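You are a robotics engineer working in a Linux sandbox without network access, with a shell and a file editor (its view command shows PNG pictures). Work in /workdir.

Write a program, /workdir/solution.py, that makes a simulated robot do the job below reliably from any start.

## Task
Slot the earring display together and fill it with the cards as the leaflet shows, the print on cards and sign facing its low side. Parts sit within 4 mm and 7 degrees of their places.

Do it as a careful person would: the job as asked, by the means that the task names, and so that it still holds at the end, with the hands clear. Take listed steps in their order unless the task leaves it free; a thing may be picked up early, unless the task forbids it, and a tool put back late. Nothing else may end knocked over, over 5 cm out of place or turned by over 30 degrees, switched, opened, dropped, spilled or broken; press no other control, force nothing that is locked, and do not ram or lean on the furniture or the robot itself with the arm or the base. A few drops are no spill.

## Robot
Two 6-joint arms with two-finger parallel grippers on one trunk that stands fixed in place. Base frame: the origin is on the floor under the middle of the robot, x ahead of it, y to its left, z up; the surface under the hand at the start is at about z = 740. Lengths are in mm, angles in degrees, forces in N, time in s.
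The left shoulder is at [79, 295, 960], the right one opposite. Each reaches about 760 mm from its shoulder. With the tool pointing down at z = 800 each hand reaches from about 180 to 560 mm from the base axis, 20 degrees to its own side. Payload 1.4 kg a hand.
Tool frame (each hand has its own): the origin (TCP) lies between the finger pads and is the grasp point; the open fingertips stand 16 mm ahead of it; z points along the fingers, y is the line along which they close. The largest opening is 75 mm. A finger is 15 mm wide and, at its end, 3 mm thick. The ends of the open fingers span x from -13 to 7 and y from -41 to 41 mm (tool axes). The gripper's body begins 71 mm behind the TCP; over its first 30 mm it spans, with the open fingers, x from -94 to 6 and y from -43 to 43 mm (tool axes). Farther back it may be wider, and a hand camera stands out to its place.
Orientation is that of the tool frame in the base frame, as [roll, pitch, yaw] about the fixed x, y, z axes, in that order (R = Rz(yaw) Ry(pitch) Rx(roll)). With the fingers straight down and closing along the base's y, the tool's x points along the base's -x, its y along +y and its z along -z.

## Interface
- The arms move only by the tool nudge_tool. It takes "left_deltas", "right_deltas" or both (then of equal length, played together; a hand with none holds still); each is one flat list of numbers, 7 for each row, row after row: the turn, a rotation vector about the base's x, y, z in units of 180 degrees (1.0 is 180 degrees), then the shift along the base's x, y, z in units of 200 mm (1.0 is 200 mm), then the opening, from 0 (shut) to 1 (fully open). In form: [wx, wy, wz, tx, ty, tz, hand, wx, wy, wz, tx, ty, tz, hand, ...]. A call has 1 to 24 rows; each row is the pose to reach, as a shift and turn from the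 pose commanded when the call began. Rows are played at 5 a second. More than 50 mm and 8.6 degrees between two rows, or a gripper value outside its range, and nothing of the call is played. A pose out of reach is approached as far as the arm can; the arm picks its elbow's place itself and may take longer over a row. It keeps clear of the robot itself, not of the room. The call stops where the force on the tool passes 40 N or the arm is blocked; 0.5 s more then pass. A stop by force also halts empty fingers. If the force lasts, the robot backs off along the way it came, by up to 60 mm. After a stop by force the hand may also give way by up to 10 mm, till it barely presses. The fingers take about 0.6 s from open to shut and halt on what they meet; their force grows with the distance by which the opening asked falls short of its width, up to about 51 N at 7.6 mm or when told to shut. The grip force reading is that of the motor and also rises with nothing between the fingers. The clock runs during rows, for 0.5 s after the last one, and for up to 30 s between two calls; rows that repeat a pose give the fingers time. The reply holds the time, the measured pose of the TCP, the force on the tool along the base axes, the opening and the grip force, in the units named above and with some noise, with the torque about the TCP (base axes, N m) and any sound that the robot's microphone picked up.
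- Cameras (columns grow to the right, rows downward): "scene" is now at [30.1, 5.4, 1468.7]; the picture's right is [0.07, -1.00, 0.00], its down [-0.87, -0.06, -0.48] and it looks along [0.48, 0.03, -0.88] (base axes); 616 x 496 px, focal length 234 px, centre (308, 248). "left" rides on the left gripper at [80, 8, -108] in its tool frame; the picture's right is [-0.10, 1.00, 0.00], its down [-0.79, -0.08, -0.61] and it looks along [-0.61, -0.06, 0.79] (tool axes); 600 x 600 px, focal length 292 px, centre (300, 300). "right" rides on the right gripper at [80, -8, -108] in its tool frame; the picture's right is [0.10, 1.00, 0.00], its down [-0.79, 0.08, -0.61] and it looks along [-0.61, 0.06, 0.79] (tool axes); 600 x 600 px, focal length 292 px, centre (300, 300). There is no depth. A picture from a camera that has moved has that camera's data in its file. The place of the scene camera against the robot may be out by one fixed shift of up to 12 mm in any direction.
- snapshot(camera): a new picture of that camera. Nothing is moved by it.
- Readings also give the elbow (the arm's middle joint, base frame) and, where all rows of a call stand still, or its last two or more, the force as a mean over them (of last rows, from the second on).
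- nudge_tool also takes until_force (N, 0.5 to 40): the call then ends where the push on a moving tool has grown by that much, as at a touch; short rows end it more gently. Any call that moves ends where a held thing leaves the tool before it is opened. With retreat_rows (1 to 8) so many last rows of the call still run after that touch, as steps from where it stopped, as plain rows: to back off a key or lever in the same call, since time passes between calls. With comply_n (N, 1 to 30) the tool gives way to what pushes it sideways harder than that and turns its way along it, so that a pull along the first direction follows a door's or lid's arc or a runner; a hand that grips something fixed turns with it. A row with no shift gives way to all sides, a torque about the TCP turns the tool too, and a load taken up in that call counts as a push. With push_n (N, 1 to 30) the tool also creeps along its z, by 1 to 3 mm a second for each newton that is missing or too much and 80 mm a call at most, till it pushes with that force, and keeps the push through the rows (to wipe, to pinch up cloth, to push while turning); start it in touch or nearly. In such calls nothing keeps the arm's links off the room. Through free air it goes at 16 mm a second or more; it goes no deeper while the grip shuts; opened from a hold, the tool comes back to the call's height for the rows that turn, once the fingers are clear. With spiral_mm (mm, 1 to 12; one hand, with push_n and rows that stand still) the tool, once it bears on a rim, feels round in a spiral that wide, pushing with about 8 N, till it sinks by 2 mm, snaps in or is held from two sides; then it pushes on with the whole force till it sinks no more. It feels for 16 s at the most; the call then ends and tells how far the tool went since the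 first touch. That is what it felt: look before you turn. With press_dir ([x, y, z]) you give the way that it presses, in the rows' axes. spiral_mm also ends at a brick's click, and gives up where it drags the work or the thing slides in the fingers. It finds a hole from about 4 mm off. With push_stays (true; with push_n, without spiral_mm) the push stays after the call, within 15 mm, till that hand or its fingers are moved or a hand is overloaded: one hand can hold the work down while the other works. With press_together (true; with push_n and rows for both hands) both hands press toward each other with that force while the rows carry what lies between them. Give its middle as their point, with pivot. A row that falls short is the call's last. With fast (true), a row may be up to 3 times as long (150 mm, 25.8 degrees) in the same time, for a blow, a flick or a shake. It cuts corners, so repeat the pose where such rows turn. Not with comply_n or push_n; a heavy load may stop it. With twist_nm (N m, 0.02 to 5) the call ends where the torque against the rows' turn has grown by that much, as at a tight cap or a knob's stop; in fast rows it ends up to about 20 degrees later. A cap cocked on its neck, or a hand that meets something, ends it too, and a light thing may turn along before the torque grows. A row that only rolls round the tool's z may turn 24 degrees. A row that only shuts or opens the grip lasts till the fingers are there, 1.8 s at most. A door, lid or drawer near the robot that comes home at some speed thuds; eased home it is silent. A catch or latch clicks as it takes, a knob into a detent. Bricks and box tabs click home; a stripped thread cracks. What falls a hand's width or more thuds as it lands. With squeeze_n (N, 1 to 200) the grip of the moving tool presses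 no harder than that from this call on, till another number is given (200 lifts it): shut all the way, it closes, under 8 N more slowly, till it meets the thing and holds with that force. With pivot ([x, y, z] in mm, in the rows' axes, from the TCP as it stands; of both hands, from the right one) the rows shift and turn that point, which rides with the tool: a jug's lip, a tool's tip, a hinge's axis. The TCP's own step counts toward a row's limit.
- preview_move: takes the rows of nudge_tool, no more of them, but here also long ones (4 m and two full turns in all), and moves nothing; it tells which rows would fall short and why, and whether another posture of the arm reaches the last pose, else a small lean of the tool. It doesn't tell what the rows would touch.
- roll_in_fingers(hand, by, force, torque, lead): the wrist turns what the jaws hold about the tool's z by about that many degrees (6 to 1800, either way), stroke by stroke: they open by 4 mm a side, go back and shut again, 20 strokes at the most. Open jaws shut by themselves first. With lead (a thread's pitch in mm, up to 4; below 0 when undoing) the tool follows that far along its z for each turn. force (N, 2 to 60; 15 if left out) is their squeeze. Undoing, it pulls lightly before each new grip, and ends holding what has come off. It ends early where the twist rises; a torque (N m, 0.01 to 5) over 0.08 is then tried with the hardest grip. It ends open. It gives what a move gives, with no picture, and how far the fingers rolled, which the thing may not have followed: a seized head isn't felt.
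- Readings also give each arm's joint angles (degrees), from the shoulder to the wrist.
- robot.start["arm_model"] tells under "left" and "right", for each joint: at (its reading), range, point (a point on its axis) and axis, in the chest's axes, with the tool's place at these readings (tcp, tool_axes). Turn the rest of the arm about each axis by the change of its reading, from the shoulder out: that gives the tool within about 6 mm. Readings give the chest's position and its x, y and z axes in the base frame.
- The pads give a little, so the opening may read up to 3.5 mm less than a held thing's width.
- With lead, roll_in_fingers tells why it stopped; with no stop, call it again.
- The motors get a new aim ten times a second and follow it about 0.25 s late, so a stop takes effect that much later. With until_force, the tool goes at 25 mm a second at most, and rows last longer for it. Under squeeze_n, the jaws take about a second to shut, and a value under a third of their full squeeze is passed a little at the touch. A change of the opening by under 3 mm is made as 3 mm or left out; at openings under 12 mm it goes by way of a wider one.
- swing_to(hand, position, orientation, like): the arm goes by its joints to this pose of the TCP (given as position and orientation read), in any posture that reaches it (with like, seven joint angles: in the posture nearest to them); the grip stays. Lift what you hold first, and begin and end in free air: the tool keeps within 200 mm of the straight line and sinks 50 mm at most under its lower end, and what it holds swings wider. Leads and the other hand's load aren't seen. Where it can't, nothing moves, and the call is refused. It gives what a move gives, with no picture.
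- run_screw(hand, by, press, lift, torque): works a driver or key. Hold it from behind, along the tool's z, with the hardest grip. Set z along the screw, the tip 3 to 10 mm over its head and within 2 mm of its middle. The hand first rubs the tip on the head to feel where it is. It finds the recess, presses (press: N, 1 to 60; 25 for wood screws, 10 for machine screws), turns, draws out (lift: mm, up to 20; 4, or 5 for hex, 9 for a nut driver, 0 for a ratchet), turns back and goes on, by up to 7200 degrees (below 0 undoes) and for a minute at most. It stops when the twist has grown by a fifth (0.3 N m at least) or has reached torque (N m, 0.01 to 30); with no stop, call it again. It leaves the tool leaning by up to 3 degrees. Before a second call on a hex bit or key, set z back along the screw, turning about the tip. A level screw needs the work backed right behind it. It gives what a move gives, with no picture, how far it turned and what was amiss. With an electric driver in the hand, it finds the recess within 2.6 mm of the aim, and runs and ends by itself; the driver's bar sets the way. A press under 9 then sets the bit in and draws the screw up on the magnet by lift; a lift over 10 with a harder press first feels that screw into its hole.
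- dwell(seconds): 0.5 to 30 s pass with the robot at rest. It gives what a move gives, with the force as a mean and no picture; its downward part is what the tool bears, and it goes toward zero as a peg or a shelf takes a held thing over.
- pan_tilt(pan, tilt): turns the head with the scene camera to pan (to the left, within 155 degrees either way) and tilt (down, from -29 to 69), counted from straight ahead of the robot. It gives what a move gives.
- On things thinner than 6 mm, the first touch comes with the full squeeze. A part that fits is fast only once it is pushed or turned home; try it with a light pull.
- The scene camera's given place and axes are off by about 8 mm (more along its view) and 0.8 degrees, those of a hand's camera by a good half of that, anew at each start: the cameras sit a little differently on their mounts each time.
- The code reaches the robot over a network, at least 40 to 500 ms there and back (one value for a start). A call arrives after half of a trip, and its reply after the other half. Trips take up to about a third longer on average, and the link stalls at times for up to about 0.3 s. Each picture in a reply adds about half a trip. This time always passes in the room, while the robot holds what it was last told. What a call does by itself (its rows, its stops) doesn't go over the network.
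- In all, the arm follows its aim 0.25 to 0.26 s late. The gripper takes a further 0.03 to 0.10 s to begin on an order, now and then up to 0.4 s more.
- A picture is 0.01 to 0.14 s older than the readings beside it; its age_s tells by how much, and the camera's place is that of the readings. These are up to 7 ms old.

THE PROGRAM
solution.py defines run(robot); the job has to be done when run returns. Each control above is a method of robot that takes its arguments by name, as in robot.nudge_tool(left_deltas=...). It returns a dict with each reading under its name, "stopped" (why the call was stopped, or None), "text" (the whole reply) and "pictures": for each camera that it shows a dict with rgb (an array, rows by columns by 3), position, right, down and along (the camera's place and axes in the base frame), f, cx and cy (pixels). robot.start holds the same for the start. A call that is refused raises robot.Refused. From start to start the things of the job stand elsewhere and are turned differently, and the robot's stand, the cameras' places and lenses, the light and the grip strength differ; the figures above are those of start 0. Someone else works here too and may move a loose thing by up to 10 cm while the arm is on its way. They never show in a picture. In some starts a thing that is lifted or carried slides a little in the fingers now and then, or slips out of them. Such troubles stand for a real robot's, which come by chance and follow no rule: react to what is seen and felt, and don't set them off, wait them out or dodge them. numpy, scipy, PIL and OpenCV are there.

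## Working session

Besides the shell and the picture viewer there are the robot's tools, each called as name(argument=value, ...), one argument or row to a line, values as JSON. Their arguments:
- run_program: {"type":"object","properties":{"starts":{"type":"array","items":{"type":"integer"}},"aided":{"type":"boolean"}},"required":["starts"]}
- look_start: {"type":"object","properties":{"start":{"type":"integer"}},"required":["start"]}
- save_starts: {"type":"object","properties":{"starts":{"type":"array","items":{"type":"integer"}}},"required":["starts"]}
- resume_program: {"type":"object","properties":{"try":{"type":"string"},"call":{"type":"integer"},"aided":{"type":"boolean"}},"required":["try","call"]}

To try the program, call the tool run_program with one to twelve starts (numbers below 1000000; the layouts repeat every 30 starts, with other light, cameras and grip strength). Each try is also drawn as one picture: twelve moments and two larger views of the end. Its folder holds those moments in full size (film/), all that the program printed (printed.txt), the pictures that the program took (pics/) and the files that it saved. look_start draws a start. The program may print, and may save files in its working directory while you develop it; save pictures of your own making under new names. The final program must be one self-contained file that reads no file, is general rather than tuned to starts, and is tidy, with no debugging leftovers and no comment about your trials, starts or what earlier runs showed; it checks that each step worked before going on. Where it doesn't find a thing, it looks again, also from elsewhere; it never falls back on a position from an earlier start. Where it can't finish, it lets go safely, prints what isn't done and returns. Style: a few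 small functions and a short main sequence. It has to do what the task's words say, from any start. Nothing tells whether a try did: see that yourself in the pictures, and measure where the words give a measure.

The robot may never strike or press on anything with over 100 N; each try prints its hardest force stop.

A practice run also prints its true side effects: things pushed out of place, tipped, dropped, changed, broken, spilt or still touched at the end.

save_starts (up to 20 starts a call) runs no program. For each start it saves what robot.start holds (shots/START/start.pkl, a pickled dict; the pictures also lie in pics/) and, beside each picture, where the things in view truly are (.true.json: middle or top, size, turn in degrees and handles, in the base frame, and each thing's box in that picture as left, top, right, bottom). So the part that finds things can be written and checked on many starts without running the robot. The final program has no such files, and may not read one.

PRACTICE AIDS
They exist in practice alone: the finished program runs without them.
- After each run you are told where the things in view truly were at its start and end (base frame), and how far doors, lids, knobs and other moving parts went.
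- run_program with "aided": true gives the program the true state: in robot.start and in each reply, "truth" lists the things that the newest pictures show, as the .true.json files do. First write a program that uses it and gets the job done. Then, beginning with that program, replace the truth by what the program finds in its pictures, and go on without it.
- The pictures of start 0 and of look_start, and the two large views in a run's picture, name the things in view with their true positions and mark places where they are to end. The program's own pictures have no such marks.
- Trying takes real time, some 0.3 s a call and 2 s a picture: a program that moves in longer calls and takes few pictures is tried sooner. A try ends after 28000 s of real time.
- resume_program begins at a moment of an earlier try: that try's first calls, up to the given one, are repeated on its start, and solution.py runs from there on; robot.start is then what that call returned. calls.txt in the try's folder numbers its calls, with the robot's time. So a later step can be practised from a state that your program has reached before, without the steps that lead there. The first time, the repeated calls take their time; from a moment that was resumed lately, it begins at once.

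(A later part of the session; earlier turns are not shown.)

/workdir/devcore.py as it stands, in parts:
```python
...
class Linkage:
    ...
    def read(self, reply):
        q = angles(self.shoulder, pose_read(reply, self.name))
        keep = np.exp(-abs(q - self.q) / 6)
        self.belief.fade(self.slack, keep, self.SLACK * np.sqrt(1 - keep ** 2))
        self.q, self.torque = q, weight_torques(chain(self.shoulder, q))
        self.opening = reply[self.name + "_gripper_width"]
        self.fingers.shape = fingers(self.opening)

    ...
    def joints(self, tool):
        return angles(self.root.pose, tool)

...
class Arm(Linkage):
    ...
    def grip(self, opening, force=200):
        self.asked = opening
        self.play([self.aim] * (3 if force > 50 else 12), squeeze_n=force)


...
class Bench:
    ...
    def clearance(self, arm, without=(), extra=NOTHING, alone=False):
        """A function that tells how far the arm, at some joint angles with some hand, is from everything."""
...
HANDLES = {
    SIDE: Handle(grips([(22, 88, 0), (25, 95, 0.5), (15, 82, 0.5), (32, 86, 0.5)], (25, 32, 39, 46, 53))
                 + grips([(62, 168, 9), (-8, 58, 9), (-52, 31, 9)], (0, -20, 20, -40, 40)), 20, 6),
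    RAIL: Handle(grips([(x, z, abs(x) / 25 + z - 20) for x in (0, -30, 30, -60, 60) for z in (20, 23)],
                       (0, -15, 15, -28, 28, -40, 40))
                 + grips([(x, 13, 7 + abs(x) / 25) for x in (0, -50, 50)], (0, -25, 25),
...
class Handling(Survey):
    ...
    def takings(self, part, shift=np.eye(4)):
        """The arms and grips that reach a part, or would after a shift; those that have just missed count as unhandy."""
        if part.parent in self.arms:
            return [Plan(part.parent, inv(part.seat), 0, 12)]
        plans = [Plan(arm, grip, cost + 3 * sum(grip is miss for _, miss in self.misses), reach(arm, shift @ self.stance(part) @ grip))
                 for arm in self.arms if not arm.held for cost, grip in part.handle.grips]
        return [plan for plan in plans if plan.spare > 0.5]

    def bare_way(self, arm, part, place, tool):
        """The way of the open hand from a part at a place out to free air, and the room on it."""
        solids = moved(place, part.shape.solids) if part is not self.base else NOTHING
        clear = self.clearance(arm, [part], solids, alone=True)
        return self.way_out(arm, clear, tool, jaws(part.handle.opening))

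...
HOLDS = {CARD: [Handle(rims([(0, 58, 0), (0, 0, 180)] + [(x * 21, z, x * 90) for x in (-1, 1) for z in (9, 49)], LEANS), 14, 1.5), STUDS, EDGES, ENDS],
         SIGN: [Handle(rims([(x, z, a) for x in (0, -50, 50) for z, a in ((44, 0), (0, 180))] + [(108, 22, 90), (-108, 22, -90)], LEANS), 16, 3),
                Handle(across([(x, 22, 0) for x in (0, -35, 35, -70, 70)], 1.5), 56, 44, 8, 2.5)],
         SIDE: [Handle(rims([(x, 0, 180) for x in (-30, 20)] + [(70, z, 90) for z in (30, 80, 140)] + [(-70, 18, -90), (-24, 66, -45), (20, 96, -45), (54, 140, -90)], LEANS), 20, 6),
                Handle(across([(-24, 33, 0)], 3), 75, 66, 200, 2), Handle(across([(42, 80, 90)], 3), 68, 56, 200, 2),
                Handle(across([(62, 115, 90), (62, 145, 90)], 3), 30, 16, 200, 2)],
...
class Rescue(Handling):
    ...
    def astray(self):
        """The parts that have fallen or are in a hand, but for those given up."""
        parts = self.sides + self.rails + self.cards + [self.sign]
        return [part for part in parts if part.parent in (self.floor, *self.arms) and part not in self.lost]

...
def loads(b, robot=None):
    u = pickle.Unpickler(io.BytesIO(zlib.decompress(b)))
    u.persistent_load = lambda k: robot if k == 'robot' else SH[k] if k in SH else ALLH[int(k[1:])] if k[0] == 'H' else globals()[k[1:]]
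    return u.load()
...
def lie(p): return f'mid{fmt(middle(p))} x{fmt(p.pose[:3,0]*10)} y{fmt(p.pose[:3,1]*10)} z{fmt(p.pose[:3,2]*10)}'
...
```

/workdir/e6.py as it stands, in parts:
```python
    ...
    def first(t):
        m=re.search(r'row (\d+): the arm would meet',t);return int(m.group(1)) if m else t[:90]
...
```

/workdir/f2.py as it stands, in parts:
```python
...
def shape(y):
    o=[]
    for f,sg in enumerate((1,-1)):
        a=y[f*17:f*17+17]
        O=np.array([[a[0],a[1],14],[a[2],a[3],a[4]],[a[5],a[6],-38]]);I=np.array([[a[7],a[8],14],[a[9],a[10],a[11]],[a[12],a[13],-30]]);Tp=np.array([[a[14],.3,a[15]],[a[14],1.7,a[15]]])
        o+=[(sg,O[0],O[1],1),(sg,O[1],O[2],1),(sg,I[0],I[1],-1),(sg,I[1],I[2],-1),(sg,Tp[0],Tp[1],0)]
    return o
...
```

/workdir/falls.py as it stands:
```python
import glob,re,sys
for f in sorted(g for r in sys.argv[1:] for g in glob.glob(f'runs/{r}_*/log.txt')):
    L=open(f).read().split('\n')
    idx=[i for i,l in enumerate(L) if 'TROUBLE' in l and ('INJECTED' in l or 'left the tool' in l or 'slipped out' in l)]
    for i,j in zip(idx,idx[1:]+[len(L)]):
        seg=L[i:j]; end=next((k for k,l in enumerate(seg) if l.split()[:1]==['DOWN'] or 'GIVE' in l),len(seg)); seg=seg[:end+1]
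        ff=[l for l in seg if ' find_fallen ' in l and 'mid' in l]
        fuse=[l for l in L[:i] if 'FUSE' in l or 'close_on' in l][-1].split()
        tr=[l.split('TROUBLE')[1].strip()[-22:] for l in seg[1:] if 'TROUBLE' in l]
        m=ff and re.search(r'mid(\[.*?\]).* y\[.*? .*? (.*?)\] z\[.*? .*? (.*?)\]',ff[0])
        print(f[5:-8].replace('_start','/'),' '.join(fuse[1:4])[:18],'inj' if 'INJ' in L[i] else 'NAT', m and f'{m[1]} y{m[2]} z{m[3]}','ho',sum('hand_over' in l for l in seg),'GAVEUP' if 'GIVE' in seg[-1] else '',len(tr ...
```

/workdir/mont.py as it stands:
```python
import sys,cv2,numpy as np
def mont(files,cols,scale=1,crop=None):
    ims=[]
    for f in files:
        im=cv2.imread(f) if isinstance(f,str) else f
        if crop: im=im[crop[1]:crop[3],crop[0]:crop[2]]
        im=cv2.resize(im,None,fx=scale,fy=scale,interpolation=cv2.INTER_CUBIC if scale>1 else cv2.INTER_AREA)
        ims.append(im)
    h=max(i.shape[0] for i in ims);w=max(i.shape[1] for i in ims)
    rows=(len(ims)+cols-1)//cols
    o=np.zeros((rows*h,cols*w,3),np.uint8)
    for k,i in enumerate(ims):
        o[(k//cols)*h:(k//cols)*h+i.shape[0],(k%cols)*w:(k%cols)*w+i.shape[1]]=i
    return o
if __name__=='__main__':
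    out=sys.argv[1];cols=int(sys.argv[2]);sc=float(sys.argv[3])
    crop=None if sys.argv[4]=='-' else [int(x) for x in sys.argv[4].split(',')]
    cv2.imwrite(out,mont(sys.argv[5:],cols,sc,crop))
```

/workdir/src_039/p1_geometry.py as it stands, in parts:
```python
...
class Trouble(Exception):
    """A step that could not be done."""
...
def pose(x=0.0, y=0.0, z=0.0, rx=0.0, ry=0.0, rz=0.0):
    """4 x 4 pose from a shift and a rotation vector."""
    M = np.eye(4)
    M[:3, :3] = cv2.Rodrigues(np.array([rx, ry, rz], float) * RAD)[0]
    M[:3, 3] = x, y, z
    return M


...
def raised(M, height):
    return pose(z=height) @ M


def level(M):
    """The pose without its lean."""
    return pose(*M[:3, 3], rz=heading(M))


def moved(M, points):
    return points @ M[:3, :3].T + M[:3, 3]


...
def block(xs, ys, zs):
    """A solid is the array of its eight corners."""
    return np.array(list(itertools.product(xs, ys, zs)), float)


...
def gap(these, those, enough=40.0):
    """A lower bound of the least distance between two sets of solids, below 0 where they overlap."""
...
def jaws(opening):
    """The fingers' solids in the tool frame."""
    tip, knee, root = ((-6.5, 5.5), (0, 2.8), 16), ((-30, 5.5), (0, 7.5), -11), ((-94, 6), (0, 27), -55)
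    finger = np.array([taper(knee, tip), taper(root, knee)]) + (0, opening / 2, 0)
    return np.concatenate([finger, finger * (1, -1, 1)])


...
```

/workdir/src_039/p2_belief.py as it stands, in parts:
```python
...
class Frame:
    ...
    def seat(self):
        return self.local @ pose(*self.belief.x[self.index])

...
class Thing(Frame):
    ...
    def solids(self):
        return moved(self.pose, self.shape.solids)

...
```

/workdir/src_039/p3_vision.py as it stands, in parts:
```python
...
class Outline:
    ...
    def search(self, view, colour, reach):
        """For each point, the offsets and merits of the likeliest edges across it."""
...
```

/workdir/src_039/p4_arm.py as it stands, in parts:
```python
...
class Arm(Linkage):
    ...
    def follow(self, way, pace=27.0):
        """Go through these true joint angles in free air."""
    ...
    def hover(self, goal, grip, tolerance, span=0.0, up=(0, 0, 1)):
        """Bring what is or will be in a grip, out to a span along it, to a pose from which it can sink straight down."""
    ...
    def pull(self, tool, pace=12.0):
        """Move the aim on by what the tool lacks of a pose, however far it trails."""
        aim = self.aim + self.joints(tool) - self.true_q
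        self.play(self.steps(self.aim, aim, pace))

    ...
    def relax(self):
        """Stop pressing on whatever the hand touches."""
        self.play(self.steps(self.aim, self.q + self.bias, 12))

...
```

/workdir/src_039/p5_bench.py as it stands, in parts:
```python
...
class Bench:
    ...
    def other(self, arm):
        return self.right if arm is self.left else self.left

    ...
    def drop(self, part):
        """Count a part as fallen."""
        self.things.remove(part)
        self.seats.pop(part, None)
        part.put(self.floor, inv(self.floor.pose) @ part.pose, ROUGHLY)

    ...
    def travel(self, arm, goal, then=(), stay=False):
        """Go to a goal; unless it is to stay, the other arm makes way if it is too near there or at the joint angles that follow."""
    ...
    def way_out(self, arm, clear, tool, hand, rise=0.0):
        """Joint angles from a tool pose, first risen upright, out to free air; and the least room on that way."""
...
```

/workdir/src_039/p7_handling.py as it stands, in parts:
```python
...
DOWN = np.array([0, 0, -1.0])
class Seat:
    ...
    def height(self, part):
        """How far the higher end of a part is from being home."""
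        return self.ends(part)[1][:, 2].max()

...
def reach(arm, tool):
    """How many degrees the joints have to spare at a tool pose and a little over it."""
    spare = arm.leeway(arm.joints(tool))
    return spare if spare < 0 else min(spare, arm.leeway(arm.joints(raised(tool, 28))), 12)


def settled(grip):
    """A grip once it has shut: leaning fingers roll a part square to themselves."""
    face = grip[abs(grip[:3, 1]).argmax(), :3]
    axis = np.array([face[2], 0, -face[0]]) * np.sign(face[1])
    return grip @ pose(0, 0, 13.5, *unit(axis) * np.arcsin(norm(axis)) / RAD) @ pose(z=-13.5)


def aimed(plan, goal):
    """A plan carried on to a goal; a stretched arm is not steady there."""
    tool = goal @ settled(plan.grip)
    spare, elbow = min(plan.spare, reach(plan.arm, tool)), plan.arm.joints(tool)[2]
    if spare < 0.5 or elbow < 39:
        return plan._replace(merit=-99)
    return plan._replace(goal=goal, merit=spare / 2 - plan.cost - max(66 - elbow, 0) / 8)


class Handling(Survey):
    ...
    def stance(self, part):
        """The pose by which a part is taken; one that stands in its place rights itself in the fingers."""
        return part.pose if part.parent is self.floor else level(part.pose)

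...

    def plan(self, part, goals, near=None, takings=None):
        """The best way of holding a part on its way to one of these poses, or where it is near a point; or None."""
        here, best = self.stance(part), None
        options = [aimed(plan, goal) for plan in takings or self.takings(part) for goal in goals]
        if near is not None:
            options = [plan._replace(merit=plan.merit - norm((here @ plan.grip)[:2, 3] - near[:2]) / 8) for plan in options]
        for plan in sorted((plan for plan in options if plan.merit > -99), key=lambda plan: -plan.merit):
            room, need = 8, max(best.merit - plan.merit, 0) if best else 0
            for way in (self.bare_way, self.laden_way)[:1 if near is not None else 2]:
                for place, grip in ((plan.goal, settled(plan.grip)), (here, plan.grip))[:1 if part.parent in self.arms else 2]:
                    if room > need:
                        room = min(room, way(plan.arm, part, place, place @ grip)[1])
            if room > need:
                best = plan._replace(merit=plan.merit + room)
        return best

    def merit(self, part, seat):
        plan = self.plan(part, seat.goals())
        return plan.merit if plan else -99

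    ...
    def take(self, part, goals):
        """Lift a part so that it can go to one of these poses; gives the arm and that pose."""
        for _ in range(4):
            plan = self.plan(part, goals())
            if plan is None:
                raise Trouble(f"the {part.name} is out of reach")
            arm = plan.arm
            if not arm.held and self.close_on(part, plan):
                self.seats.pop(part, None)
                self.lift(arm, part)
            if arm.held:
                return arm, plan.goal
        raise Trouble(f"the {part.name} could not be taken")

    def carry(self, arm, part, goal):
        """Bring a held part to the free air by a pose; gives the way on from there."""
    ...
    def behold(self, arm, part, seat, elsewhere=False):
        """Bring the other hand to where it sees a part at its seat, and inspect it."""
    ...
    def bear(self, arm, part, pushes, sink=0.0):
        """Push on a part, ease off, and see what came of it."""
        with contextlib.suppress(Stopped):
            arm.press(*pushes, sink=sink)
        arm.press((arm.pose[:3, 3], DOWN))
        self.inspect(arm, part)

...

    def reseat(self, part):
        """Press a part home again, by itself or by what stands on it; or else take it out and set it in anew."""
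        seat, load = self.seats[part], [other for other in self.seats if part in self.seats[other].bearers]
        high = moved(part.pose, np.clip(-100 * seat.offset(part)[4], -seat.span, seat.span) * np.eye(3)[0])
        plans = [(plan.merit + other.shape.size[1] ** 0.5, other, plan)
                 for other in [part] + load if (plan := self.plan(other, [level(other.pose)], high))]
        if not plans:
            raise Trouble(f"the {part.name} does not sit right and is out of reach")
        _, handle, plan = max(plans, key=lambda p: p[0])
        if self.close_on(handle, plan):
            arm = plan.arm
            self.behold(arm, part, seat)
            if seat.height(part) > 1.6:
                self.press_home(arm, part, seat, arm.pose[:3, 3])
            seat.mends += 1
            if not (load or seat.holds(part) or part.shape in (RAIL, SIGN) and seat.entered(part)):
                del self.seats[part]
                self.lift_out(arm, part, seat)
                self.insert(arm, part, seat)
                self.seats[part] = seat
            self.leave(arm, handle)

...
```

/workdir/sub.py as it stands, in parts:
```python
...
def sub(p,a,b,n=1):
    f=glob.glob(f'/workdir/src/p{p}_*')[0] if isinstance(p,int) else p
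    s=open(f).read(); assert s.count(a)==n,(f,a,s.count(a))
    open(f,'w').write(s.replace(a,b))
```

```bash
cd /workdir && cat > dw.py <<'E'
# dw.py file : why no hold on the fallen part
from devcore import *
import devcore,sys
devcore.SAVE=False
def ld(f):
    r=loads(open(f,'rb').read(), type('Fake',(),{'n':0,'t':0})()); return r[0]
if __name__=='__main__':
  for f in sys.argv[1:]:
    d=ld('runs/'+f)
    if d.free is None:
        D=ld('runs/'+f.split('/')[0]+'/ck02.z'); d.free,d.heights=D.free,D.heights
    for p in d.astray():
        print(f,p.name,lie(p),d.oriented,p in d.things)
        for h in [HANDLES[p.shape]]+HOLDS[p.shape]:
            p.handle=h; T=d.takings(p); R=[]
            for t in T:
                tool=p.pose@t.grip; q=t.arm.joints(tool); c=d.clearance(t.arm,[p],p.solids,alone=True)(q,jaws(h.opening))
                R.append((round(c,1),round(d.bare_way(t.arm,p,p.pose,tool)[1],1) if c>-4 else None,t.arm.name[0],int(q[2]),t.grip[:3,3].round().tolist()))
            print(' ',h.opening,len(T),'of',2*len(h.grips),sorted(R,key=lambda r:-r[0])[:3])
E
python3 dw.py 039_start65/ckr1339.z 039_start74/ckr582.z; sed -n '/^def jaws/,/^def fingers/p;/^def skin/,/^class Shape/p;/^def gap/,/^def depths/p' src/p1_geometry.py; grep -n "^PALM\|^WRIST\|^FOREARM" -A2 src/p*.py
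```

```text
039_start65/ckr1339.z sign mid[429.3 -256.8 756.6] x[-8.5 -5.1 1.1] y[0.0 2.0 9.8] z[-5.2 8.3 -1.7] False True
  16 55 of 180 [(np.float64(-71.5), None, 'l', 58, [50.0, 0.0, 42.0]), (np.float64(-72.5), None, 'l', 60, [25.0, 0.0, 42.0]), (np.float64(-73.9), None, 'l', 61, [0.0, 0.0, 42.0])]
  16 104 of 800 [(np.float64(-1.6), np.float64(0.7), 'r', 138, [116.0, 6.0, 18.0]), (np.float64(-2.1), np.float64(1.9), 'r', 161, [117.0, 6.0, 22.0]), (np.float64(-3.1), -99.0, 'r', 115, [114.0, 6.0, 15.0])]
  56 21 of 200 [(np.float64(-4.2), None, 'r', 62, [-70.0, 14.0, 22.0]), (np.float64(-10.6), None, 'r', 90, [0.0, 14.0, 22.0]), (np.float64(-10.6), None, 'r', 71, [-3.0, 15.0, 22.0])]
039_start74/ckr582.z red card mid[579.9 177.3 740.3] x[-7.9 -6.1 0.0] y[0.0 -0.0 -10.0] z[6.1 -7.9 0.0] True True
  16 0 of 36 []
  14 76 of 600 [(np.float64(-10.6), None, 'l', 48, [-4.0, -6.0, -8.0]), (np.float64(-17.1), None, 'l', 92, [0.0, -6.0, -9.0]), (np.float64(-17.7), None, 'l', 115, [27.0, -6.0, 42.0])]
  36 1 of 20 [(np.float64(-193.5), None, 'l', 61, [0.0, -18.0, 22.0])]
  52 0 of 60 []
  68 0 of 60 []
def gap(these, those, enough=40.0):
    """A lower bound of the least distance between two sets of solids, below 0 where they overlap."""
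    apart = np.maximum(these.min(1)[:, None] - those.max(1), those.min(1) - these.max(1)[:, None]).max(2)
    i, j = np.nonzero(apart < enough)
    best = apart[i, j]
    for solids, k, corners in ((these, i, those[j]), (those, j, these[i])):
        used, k = np.unique(k, return_inverse=True)
        normal, offset = planes(solids[used])
        best = np.maximum(best, ((normal[k] @ corners.transpose(0, 2, 1)).min(2) - offset[k]).max(1))
    return best.min(initial=enough)


def distance(these, those):
    """The least distance between two small sets of solids."""
    corners = (these[:, None, :, None] - those[None, :, None]).reshape(-1, 64, 3)
    near = corners.mean(1)
    for _ in range(80):
        step = corners[np.arange(len(near)), (corners @ near[..., None]).argmin(1)[:, 0]] - near
        near += step * np.clip(-(near * step).sum(1) / ((step * step).sum(1) + 1e-9), 0, 1)[:, None]
    return norm(near, axis=1).min()


def depths(eye, points, solids):
def skin(solids):
    """Evenly spread points on the outside of solids, and at each the normal times the area that it stands for."""
    faces = solids[:, FACES].reshape(-1, 4, 3)
    runs = faces[:, (1, 3)] - faces[:, :1]
    lengths, rows = norm(runs, axis=2), []
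    counts = np.ceil(lengths / np.sqrt(lengths.prod(1).sum() / 170)).astype(int)
    for corner, run, count, area in zip(faces[:, 0], runs, counts, planes(solids)[0].reshape(-1, 3) * lengths.prod(1)[:, None]):
        rows += [np.r_[corner + (np.add(k, 0.5) / count) @ run, area / count.prod()] for k in np.ndindex(*count)]
    points, areas = np.hsplit(np.array(rows), 2)
    outside = points + unit(areas)
    covered = ((outside[:, None] >= solids.min(1)) & (outside[:, None] <= solids.max(1))).all(2).any(1)
    return points[~covered], areas[~covered]


# ---------------------------------------------------------------- shapes

class Shape:
def jaws(opening):
    """The fingers' solids in the tool frame."""
    tip, knee, root = ((-6.5, 5.5), (0, 2.8), 16), ((-30, 5.5), (0, 7.5), -11), ((-94, 6), (0, 27), -55)
    finger = np.array([taper(knee, tip), taper(root, knee)]) + (0, opening / 2, 0)
    return np.concatenate([finger, finger * (1, -1, 1)])


def fingers(opening):
src/p2_belief.py:103:PALM = np.array([block((-94, 6), (-30, 30), (-65, -55)), block((-94, 6), (-46, 46), (-92, -65)),
src/p2_belief.py-104-                 block((-78, -10), (-34, 34), (-205, -92)), block((-10, 102), (-22, 22), (-140, -98))])
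src/p2_belief.py:105:FOREARM = np.array([block((-100, 20), (-40, 40), (-30, 285))])
src/p2_belief.py:106:WRIST = np.array([block((-40, 40), (-42, 42), (-30, 110))])
src/p2_belief.py-107-
src/p2_belief.py-108-
```

```bash
cd /workdir && sed -n '/STEP 1/,/RECOVER 96/p' runs/039_start66/log.txt | grep -v " go \|hover" | cut -c1-150 | head -40; cat dm.py
```

```text
STEP 1 set_base call 38 t 98.0 real 102 cpu 11
 38 t98 raking ease13.0 [334.5 80.1 91.0] None
 38 t98 raking ease13.0 [341.0 -197.5 96.4] None
 38 t98 raking ease13.0 [395.6 -18.1 90.6] None
 38 t98 choose_path [406.8 -97.0 -100.8] n17 rails3 cpu43
 38 t98 raking ease13.0 [334.5 80.1 91.0] None
 38 t98 plan rail left [0.0 0.0 20.0] tilt-0 flip1 lean0
 43 t140 look left base83 holder78 rail79 rail84
 46 t143 look left base83 holder80 rail75 rail85
 50 t149 close_on rail True w17.5 off[-0.2 0.0 0.6 -0.0 -0.0 0.0]
 54 t156 look left base83 holder77 rail88 rail*80
 62 t166 look left base84 holder76 rail79
 62 t166 raking ease13.0 [341.0 -197.4 96.4] None
 62 t166 plan rail left [0.0 0.0 20.0] tilt-28 flip1 lean0
 67 t179 look left base88 stand73 rail76 rail73 side46 side40 sign76
 70 t182 look left base88 stand74 rail77 rail71 side39 sign76
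 74 t188 close_on rail True w17.5 off[-0.6 0.0 0.6 0.0 0.1 0.0]
 79 t202 look left holder69 rail*71
 87 t212 look left holder69 rail67
 87 t212 raking ease13.0 [395.7 -18.9 90.8] None
  TROUBLE there is no room to put a rail aside
  RECOVER 87 None
 96 t231 look scene base85 holder69 stand76 rail77 rail79 rail74 side69 side61 sign45
STEP 1 set_base call 96 t 230.6 real 483 cpu 66
 96 t231 raking ease13.0 [328.9 197.3 91.8] None
 96 t231 raking ease13.0 [497.9 311.9 178.9] None
 96 t231 raking ease13.0 [395.7 -18.1 90.7] None
 96 t231 raking ease13.0 [395.7 -18.1 90.7] None
  TROUBLE there is no room to put a rail aside
  RECOVER 96 None
STEP 1 set_base call 102 t 238.9 real 492 cpu 68
 102 t239 raking ease13.0 [328.8 197.5 91.8] None
 102 t239 raking ease13.0 [498.2 312.2 179.0] None
 102 t239 raking ease13.0 [395.6 -18.1 90.6] None
 102 t239 raking ease13.0 [395.6 -18.1 90.6] None
  TROUBLE there is no room to put a rail aside
  RECOVER 102 None
 108 t247 look scene base85 holder69 stand76 rail78 rail80 rail75 side69 side61 sign47
STEP 1 set_base call 108 t 247.1 real 501 cpu 70
 108 t247 raking ease13.0 [328.8 197.6 91.8] None
# dm.py RUN_start : draw the free map of a failed run
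from devcore import *
def dmap(d,extra=()):
    im=np.zeros(d.free.shape+(3,),np.uint8);im[d.free]=(90,140,90);im[...,2]=np.maximum(im[...,2],np.clip(d.heights-740,0,255).astype(np.uint8))
    for S,c in [(d.solids(),(255,255,255))]+[(e,(0,255,255)) for e in extra]:
        for s in S: cv2.polylines(im,[cv2.convexHull(((s[:,:2]-CORNER)/CELL)[:,::-1].round().astype(np.int32))],True,c)
    return cv2.resize(im[:230][::-1,::-1],None,fx=1.6,fy=1.6)
if __name__=='__main__':
    cv2.imwrite('v/a.png',np.vstack([dmap(loads(open(f'runs/{a}/ckfail.z','rb').read())[0]) for a in sys.argv[1:]]))
```

```bash
cd /workdir && grep -n "STATE\|RESEAT\|pressed\|eased\|squared\|DOWN\| plan \|TROUBLE" runs/039_start81/log.txt | sed -n '/rail/,$p' | cut -c1-210 | awk 'NR>6' | head -70
```

```text
112:   DOWN side [0.8 -0.1 9.2] [0.8 0.1 9.8] r-0.0
115:   pressed [0.0 -0.0 -11.0] -> [0.1 -0.1 0.2] [0.1 -0.0 0.2] r-0.1 
118:  STATE LEAN-0.3 side h-0.1 x0.3 r-0.5; side h0.4 x0.3 r-0.0;
121: 193 t345 plan rail right [-30.0 0.0 20.0] tilt0 flip0 lean0
138:   DOWN rail [0.2 0.3 5.7] [0.5 -0.4 5.2] r-0.2
141:   pressed [-0.0 0.0 -7.0] -> [-1.0 -0.5 -0.1] [0.9 -0.4 2.2] r-0.3 lean-1.0
144:   eased [-0.0 0.0 -2.5] [0.0 0.0 0.0] [-1.5 0.0 0.0] -> [-1.0 -0.4 -0.0] [1.3 -0.4 1.6] r-0.2 lean-1.4
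147:   pressed [0.0 0.0 -2.0] [0.0 0.0 -11.9] -> [-1.0 -0.4 -0.1] [1.1 -0.4 -0.6] r-0.2 lean-1.8
150:   squared [-0.0 0.0 -14.0] [6.6 -0.0 -0.0] -> [-1.0 -0.2 -0.0] [2.0 -0.4 -0.8] r-0.2 lean-1.2
153:   squared [-0.0 0.0 -14.0] [6.6 -0.0 -0.0] -> [-0.9 -0.3 -0.0] [2.1 -0.5 -1.0] r-0.3 lean-0.9
156:   squared [-0.0 0.0 -14.0] [7.3 -0.0 -0.0] -> [-0.6 -0.2 -0.0] [2.1 -0.6 -0.9] r-0.3 lean-0.6
159:   squared [-0.0 0.0 -14.0] [8.1 -0.0 -0.0] -> [-0.4 -0.2 -0.0] [2.4 -0.5 -0.7] r-0.4 lean-0.0
162:  STATE LEAN0.2 side h-0.1 x0.5 r0.7; side h-0.1 x0.3 r-0.3; rail h0.0 x0.4 r-0.7;
164: 277 t454 plan rail right [-60.0 0.0 20.0] tilt15 flip0 lean0
183:   DOWN rail [-1.3 -0.1 6.7] [-0.0 0.3 6.6] r0.1
186:   pressed [-0.0 0.0 -7.0] -> [-1.2 0.2 2.5] [0.3 -0.1 -0.1] r0.0 lean1.6
189:   eased [-0.0 0.0 -2.5] [1.5 -0.0 0.0] [0.0 0.0 0.0] -> [-1.2 0.0 2.7] [0.4 -0.0 -0.1] r-0.0 lean1.7
192:   eased [-0.0 0.0 -2.5] [2.7 0.0 0.0] [0.0 0.0 0.0] -> [-0.6 -0.1 2.1] [1.0 -0.0 0.0] r-0.1 lean1.7
195:   pressed [-0.0 0.0 -2.0] [-0.0 0.0 -11.9] -> [-0.5 -0.5 0.1] [1.1 0.1 0.1] r-0.1 lean1.8
198:  STATE LEAN1.3 side h0.1 x0.3 r2.0; side h-0.3 x0.0 r0.6; rail h1.3 x0.0 r-0.4; rail h3.0 x0.1 r0.1;
202:  RESEAT rail [0.2 -0.0 1.4 0.2 -0.8 0.1]
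203: 356 t575 plan rail right [60.0 0.0 20.0] tilt-0 flip1 lean0
213:   DOWN rail [-0.6 -0.4 0.2] [0.7 0.3 2.6] r0.1
216:   pressed [-5.1 -0.0 -2.0] [-0.0 0.0 -7.0] -> [-1.1 -0.3 0.2] [0.3 0.3 -0.2] r0.1 lean1.2
219:  STATE LEAN1.2 side h-0.3 x0.2 r1.8; side h-0.2 x0.2 r0.6; rail h1.5 x0.1 r-0.3; rail h0.1 x-0.3 r0.3;
221: 387 t624 plan rail right [-50.0 -2.7 22.2] tilt0 flip0 lean12
228: 397 t658 plan rail right [0.0 0.0 20.0] tilt0 flip0 lean0
236:  TROUBLE the right arm was stopped: INJECTED (right hand): left the tool
264: 451 t777 plan rail right [0.0 0.0 20.0] tilt0 flip0 lean0
283:   DOWN rail [-0.1 0.7 6.3] [1.4 -0.1 6.7] r0.2
286:   pressed [-0.0 0.0 -7.0] -> [-0.2 0.2 -0.1] [1.2 -0.5 -0.1] r0.0 lean0.2
289:  STATE LEAN0.4 side h0.3 x0.2 r0.9; side h0.2 x0.1 r-0.2; rail h-0.6 x1.2 r-0.0; rail h2.8 x0.9 r0.3; rail h0.1 x0.9 r0.2;
291: 504 t866 plan red card left [0.0 0.0 59.0] tilt38 flip0 lean0
310:   DOWN red card [0.9 -0.4 8.9] [0.9 -0.4 9.0] r0.1
313:   eased [0.0 -0.0 -2.5] [-1.5 0.0 -0.0] [0.0 0.0 0.0] -> [-0.6 -0.3 1.5] [-0.6 -0.3 0.9] r-0.1 
316:   pressed [0.0 -0.0 -5.0] -> [-0.5 -0.4 0.4] [-0.5 -0.4 -0.1] r0.1 
319:  STATE LEAN0.2 side h0.1 x0.0 r0.9; side h0.2 x0.4 r-0.5; rail h-0.3 x-0.1 r0.0; rail h3.7 x-0.2 r0.3; rail h0.9 x0.3 r-0.1; red h-0.1 x-0.6 r1.8;
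323:  RESEAT rail [-0.3 0.1 2.0 0.3 -1.0 0.1]
324: 566 t956 plan rail right [60.0 0.0 20.0] tilt-0 flip1 lean0
332:   DOWN rail [-0.5 -0.2 -0.0] [0.4 -0.1 3.8] r0.0
335:   pressed [-4.3 0.0 -2.0] [0.0 0.0 -7.0] -> [-1.0 -0.1 -0.1] [0.0 -0.2 -0.2] r0.2 lean0.1
338:  STATE LEAN-0.0 side h0.1 x0.1 r0.4; side h-0.2 x0.1 r-0.4; rail h0.0 x0.1 r-0.2; rail h1.0 x-0.1 r0.2; rail h-0.2 x0.1 r0.2; red h0.0 x-0.3 r4.7;
339: 596 t993 plan red card right [0.0 0.0 59.0] tilt-20 flip1 lean0
348:  TROUBLE the right arm was stopped: INJECTED (right hand): left the tool
360: 634 t1074 plan red card None
361: 634 t1074 plan red card None
362: 634 t1074 plan red card left [0.0 14.5 29.0] tilt-27 flip0 lean-0
363: 634 t1074 plan red card left [-17.5 15.5 29.0] tilt90 flip0 lean-90
392:  RESEAT side [0.4 0.5 5.4 2.3 -4.6 0.0]
393: 688 t1180 plan side left [62.0 0.0 168.0] tilt40 flip0 lean0
394: 688 t1180 plan rail left [-50.0 -2.7 22.2] tilt25 flip0 lean12
395: 688 t1180 plan rail None
396: 688 t1180 plan rail None
404:  STATE LEAN0.8 side h10.9 x0.4 r2.5; side h-0.1 x0.2 r-0.9; rail h0.6 x3.6 r1.7; rail h3.6 x0.7 r5.7; rail h9.7 x0.7 r-0.1; red h0.8 x1.3 r7.7;
408:  RESEAT side [0.3 0.4 5.0 2.6 -4.3 0.2]
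409: 706 t1229 plan side left [15.0 0.0 82.0] tilt25 flip1 lean0
410: 706 t1229 plan rail left [-50.0 -2.7 22.2] tilt25 flip0 lean12
411: 706 t1229 plan rail None
412: 706 t1229 plan rail None
422:   DOWN side [0.6 -0.6 -0.0] [0.3 -1.1 9.5] r0.4
425:   pressed [0.0 -0.0 -11.0] -> [0.4 -0.1 -0.3] [0.4 -0.0 4.8] r-0.3 
428:   pressed [0.0 -0.0 -18.7] -> [-0.5 -0.7 0.1] [-0.5 -0.3 0.4] r-1.1 
431:  STATE LEAN-0.4 side h0.7 x-0.2 r-0.7; side h1.0 x0.6 r-0.1; rail h-0.4 x-0.3 r1.7; rail h6.4 x0.8 r-0.5; rail h4.2 x-0.3 r4.3; red h-0.7 x-0.1 r4.3;
435:  RESEAT rail [0.8 0.9 3.3 -0.1 -1.9 0.6]
436: 746 t1288 plan rail None
437:  TROUBLE the rail does not sit right and is out of reach
445:  RESEAT rail [1.0 0.9 3.2 0.2 -1.9 0.5]
446: 762 t1325 plan rail None
447:  TROUBLE the rail does not sit right and is out of reach
454:  RESEAT rail [0.6 0.9 3.5 0.1 -1.9 0.5]
```

```bash
cd /workdir && python3 dm.py 039_start66 && cp v/a.png v/b.png && python3 lk.py 039_start66 96 -n -s1.3 -w1 && python3 -c "
import cv2,numpy as np
b,a=[cv2.imread(f'v/{n}.png') for n in 'ba']
a=a[:420]; w=max(a.shape[1],b.shape[1]); P=lambda i:np.pad(i,((0,0),(0,w-i.shape[1]),(0,0)))
cv2.imwrite('v/a.png',np.vstack([P(b),P(a)]))"
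```

```text
96 scene base83 holder65 stand72 rail76 rail76 rail66 side68 side60 sign37 yell49 red49 gree33 yell49 gree0 red39 gree0 red44 yell52
```

View /workdir/v/a.png

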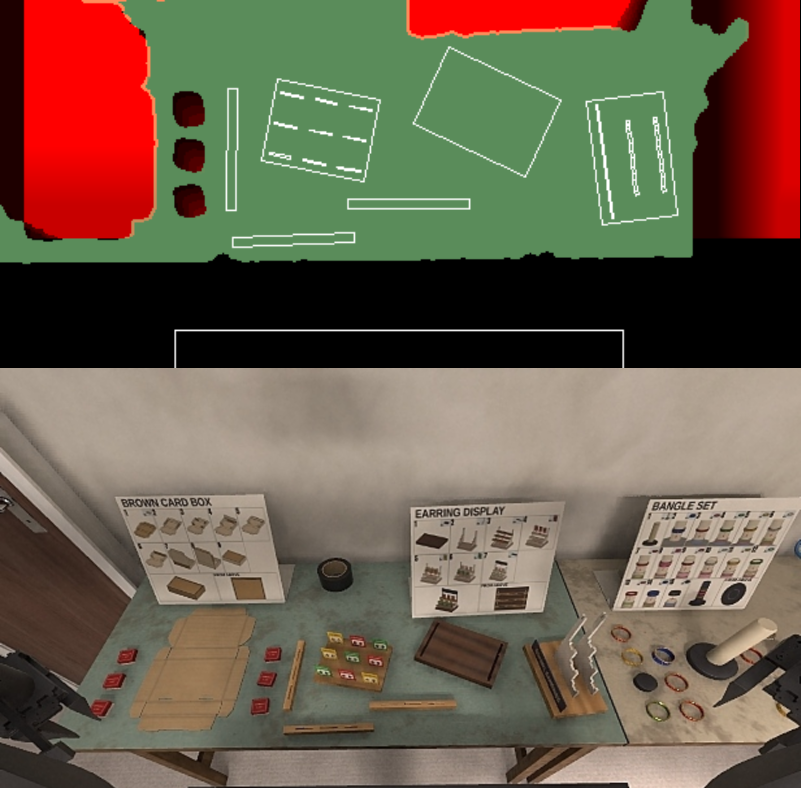

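```bash
cd /workdir
grep -h "pinch.*True\|close_on.*True" runs/03[4-9]*/log.txt | python3 -c "
import sys,re,collections
D=collections.defaultdict(list)
for l in sys.stdin:
    m=re.search(r'(card|rail|side|sign|base) .*w([\d.]+)(/[\d.]+)?',l); D[m[1],m[3]].append(float(m[2]))
for k,v in sorted(D.items(),key=str): print(k,len(v),sorted(v)[:3],sorted(v)[-5:])"
python3 - <<'E'
from sub import sub
# ---- planning holds
sub(7,'''def aimed(plan, goal):
    """A plan carried on to a goal; a stretched arm is not steady there."""
    tool = goal @ settled(plan.grip)
    spare, elbow = min(plan.spare, reach(plan.arm, tool)), plan.arm.joints(tool)[2]
    if spare < 0.5 or elbow < 39:
        return plan._replace(merit=-99)
    return plan._replace(goal=goal, merit=spare / 2 - plan.cost - max(66 - elbow, 0) / 8)
''','''def steadiness(plan, tool, least=0):
    """How good a plan is at a tool pose; a stretched arm is not steady, and its elbow needs a least bend."""
    spare, elbow = min(plan.spare, reach(plan.arm, tool)), plan.arm.joints(tool)[2]
    return spare / 2 - plan.cost - max(66 - elbow, 0) / 8 if spare >= 0.5 and elbow > least else -99


def aimed(plan, goal):
    """A plan carried on to a goal."""
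    return plan._replace(goal=goal, merit=steadiness(plan, goal @ settled(plan.grip), 39))
''')
s=open('src/p7_handling.py').read()
a=s.index('    def plan(self, part, goals, near=None'); b=s.index('    def merit(self, part, seat):')
s=s[:a]+'''    def roomiest(self, part, plans):
        """The best of some plans, counting the room for the hand at both ends, with and without the part; or None."""
        here, others, best = self.stance(part), self.solids(part), None
        between = np.array([block((-8, 6), (-part.handle.opening / 2, part.handle.opening / 2), (-10, 15))])
        for plan in sorted((plan for plan in plans if plan.merit > -99), key=lambda plan: -plan.merit):
            room, need, ends = 8, max(best.merit - plan.merit, 0) if best else 0, []
            if plan.goal is not None:
                ends.append((plan.goal, plan.goal @ settled(plan.grip)))
            if part.parent not in self.arms:
                ends.append((here, here @ plan.grip))
                room *= room > need and gap(moved(here @ plan.grip, between), others) > -1.5
            for way in (self.bare_way, self.laden_way)[:1 if plan.goal is None and part in self.seats else 2]:
                for place, tool in ends:
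                    if room > need:
                        room = min(room, way(plan.arm, part, place, tool)[1])
            if room > need:
                best = plan._replace(merit=plan.merit + room)
        return best

    def plan(self, part, goals, takings=None):
        """The best way of holding a part on its way to one of these poses, or None."""
        return self.roomiest(part, [aimed(plan, goal) for plan in takings or self.takings(part) for goal in goals])

    def hold(self, part, near):
        """The best way of holding a part where it is, near a point; or None."""
        tools = [(plan, self.stance(part) @ plan.grip) for plan in self.takings(part)]
        return self.roomiest(part, [plan._replace(merit=steadiness(plan, tool) - norm(tool[:2, 3] - near[:2]) / 8) for plan, tool in tools])

'''+s[b:]
open('src/p7_handling.py','w').write(s)
sub(7,'''                return arm, plan.goal
        raise Trouble(f"the {part.name} could not be taken")''','''                return arm, plan.goal
        if part.parent is not self.table:
            self.drop(part)
        raise Trouble(f"the {part.name} could not be taken")''')
sub(7,'''    def reseat(self, part):''','''    def fingertip(self, part, strokes):
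        """For the first stroke on a part that shut fingers can follow: the arm, its tool poses, and its way out from the first."""
        clears = {arm: self.clearance(arm, [part], alone=True) for arm in self.arms if not arm.held}
        for stroke in strokes:
            options = []
            for yaw, tilt, roll in self.random.uniform((-180, 0, -180), (180, 55, 180), (60, 3)):
                turn = pose(rz=yaw) @ pose(ry=180 - tilt) @ pose(rz=roll)
                tip = min(moved(turn, jaws(0)).reshape(-1, 3), key=lambda corner: corner[2])
                tools = [pose(*point - tip) @ turn for point in stroke]
                for arm, clear in clears.items():
                    spare = min(reach(arm, tools[0]), reach(arm, tools[-1]))
                    if spare > 3 and (room := min(min(clear(arm.joints(raised(tool, 4)), jaws(0)) for tool in tools), 6)) > 1.5:
                        options.append((spare / 2 + room - tilt / 20, arm, tools))
            for _, arm, tools in sorted(options, key=lambda option: -option[0])[:3]:
                ways = [self.way_out(arm, clears[arm], tool, jaws(0), 8)[0] for tool in (tools[0], tools[-1])]
                if all(ways):
                    return arm, tools, ways
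        raise Trouble(f"the {part.name} is out of reach")

    def tamp(self, part, seat, high):
        """Press a part home with shut fingers, on its top near a point."""
        tops = moved(part.pose, part.shape.top)
        arm, (tool,), (way, _) = self.fingertip(part, sorted(tops[:, None], key=lambda top: norm((top - high)[0, :2]))[:25])
        arm.grip(0)
        self.travel(arm, way[-1], way)
        before = part.pose
        self.behold(arm, part, seat)
        tool = part.pose @ inv(before) @ tool
        arm.follow(way[::-1], pace=12)
        arm.hover(raised(tool, 5), np.eye(4), 1.5)
        arm.pull(tool, pace=3)
        for share in (1, 1.7, 2.3):
            if seat.height(part) > 1.6:
                self.bear(arm, part, [(tool[:3, 3] + 16 * tool[:3, 2], share * seat.force * DOWN)], sink=seat.height(part))
        arm.relax()
        arm.follow(way, pace=12)

    def reseat(self, part):''')
sub(7,'''(plan := self.plan(other, [level(other.pose)], high))]
        if not plans:
            raise Trouble(f"the {part.name} does not sit right and is out of reach")
''','''(plan := self.hold(other, high))]
        seat.mends += not plans
        if not plans:
            return self.tamp(part, seat, high)
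''')
E
sed -n '/^class Shape/,/^def jaws/p' src/p1_geometry.py; grep -n "self.plan(.*,.*,.*" src/*.py
```

```text
('base', None) 42 [12.2, 12.2, 12.2] [12.6, 12.6, 12.6, 12.6, 12.7]
('card', '/1.5') 33 [0.6, 0.6, 0.6] [0.8, 0.8, 0.8, 2.6, 2.9]
('card', '/27') 9 [24.9, 25.3, 25.7] [26.0, 26.1, 26.1, 26.2, 26.2]
('card', '/42') 12 [41.4, 41.6, 41.6] [41.6, 41.7, 41.7, 41.7, 41.9]
('card', '/58') 1 [57.7] [57.7]
('card', None) 304 [0.4, 0.5, 0.5] [41.7, 41.7, 41.7, 41.9, 57.7]
('rail', '/18') 31 [17.0, 17.1, 17.1] [17.6, 17.6, 17.6, 17.6, 17.6]
('rail', None) 284 [16.8, 16.9, 17.0] [17.6, 17.6, 17.8, 18.8, 18.9]
('side', '/56') 3 [54.9, 55.2, 55.3] [54.9, 55.2, 55.3]
('side', '/6') 7 [5.0, 5.1, 5.3] [5.3, 5.3, 5.3, 5.4, 5.5]
('side', '/66') 2 [64.1, 64.6] [64.1, 64.6]
('side', None) 83 [5.2, 5.2, 5.2] [54.9, 55.2, 55.3, 64.1, 64.6]
('sign', '/3') 41 [1.9, 1.9, 1.9] [2.2, 2.5, 2.5, 2.8, 3.1]
('sign', '/44') 7 [43.4, 43.4, 43.5] [43.5, 43.5, 43.5, 43.5, 43.6]
('sign', None) 36 [1.9, 1.9, 1.9] [43.5, 43.5, 43.5, 43.5, 43.6]
class Shape:
    """Solids, and points on their edges with the edge's direction and its two faces' normals and widths."""

    def __init__(self, solids, edges):
        self.solids = np.array(solids)
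        rows = []
        for number, (a, b, first, second, widths) in enumerate(edges):
            a, b = np.array(a, float), np.array(b, float)
            count = int(np.clip(norm(b - a) / 3, 1, 50))
            rows += [np.r_[a + (b - a) * (k + 0.5) / count, unit(b - a), first, second, widths, number]
                     for k in range(count)]
        rows = np.array(rows)
        self.points, self.along = rows[:, :3], rows[:, 3:6]
        self.normals, self.widths, self.edge = rows[:, 6:12].reshape(-1, 2, 3), rows[:, 12:14], rows[:, 14].astype(int)


def board(xs, tops, thickness, bottom=0.0):
    """A board standing in the x-z plane, whose top steps from each x to the next."""
    ys = (-thickness / 2, thickness / 2)
    steps = list(zip(xs, xs[1:], tops))
    outline = np.array([(xs[0], 0, bottom)] + [(x, 0, top) for a, b, top in steps for x in (a, b)] + [(xs[-1], 0, bottom)], float)
    runs = np.roll(outline, -1, 0) - outline
    outward = unit(np.cross(runs, (0, 1, 0)))
    edges = []
    for k, (a, run) in enumerate(zip(outline, runs)):
        for y in ys:
            edges.append((a + (0, y, 0), a + run + (0, y, 0), (0, np.sign(y), 0), outward[k], (15, thickness)))
        if run @ outward[k - 1] < 0:
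            edges.append((a + (0, ys[0], 0), a + (0, ys[1], 0), outward[k - 1], outward[k], (norm(runs[k - 1]), norm(run))))
    shape = Shape([block((a, b), ys, (bottom, top)) for a, b, top in steps], edges)
    shape.size = np.array([xs[-1] - xs[0], thickness, max(tops)])
    return shape


def slab(length, thickness, height, bottom=0.0):
    return board((-length / 2, length / 2), (height,), thickness, bottom)


def jaws(opening):
src/p8_rescue.py:117:            if plan := self.plan(part, [part.pose], middle(part)):
src/p8_rescue.py:179:            plans = [self.plan(part, self.goals[part], takings=[Plan(arm, grip, cost, 12)]) for cost, grip in part.handle.grips]
src/p9_job.py:290:        card, plan = next(((c, plan) for c in cards if (plan := self.plan(c, [shift @ level(c.pose)]))), (None, None))
```

```bash
cd /workdir && diff <(cat src_039/p*.py) <(cat src/p*.py) | grep -c '^[<>]'; grep -n "def roomiest\|def hold\|def fingertip\|def tamp\|def steadiness\|shape.top" src/*.py; sed -n '/def reseat/,/def mend/p' src/p7_handling.py
```

```text
92
src/p7_handling.py:78:    def holds(self, part):
src/p7_handling.py:109:def steadiness(plan, tool, least=0):
src/p7_handling.py:152:    def roomiest(self, part, plans):
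src/p7_handling.py:175:    def hold(self, part, near):
src/p7_handling.py:395:    def fingertip(self, part, strokes):
src/p7_handling.py:414:    def tamp(self, part, seat, high):
src/p7_handling.py:416:        tops = moved(part.pose, part.shape.top)
src/p9_job.py:41:    def holder_shift(self, site, obstacles):
    def reseat(self, part):
        """Press a part home again, by itself or by what stands on it; or else take it out and set it in anew."""
        seat, load = self.seats[part], [other for other in self.seats if part in self.seats[other].bearers]
        high = moved(part.pose, np.clip(-100 * seat.offset(part)[4], -seat.span, seat.span) * np.eye(3)[0])
        plans = [(plan.merit + other.shape.size[1] ** 0.5, other, plan)
                 for other in [part] + load if (plan := self.hold(other, high))]
        seat.mends += not plans
        if not plans:
            return self.tamp(part, seat, high)
        _, handle, plan = max(plans, key=lambda p: p[0])
        if self.close_on(handle, plan):
            arm = plan.arm
            self.behold(arm, part, seat)
            if seat.height(part) > 1.6:
                self.press_home(arm, part, seat, arm.pose[:3, 3])
            seat.mends += 1
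            if not (load or seat.holds(part) or part.shape in (RAIL, SIGN) and seat.entered(part)):
                del self.seats[part]
                self.lift_out(arm, part, seat)
                self.insert(arm, part, seat)
                self.seats[part] = seat
            self.leave(arm, handle)

    def mend(self):
```

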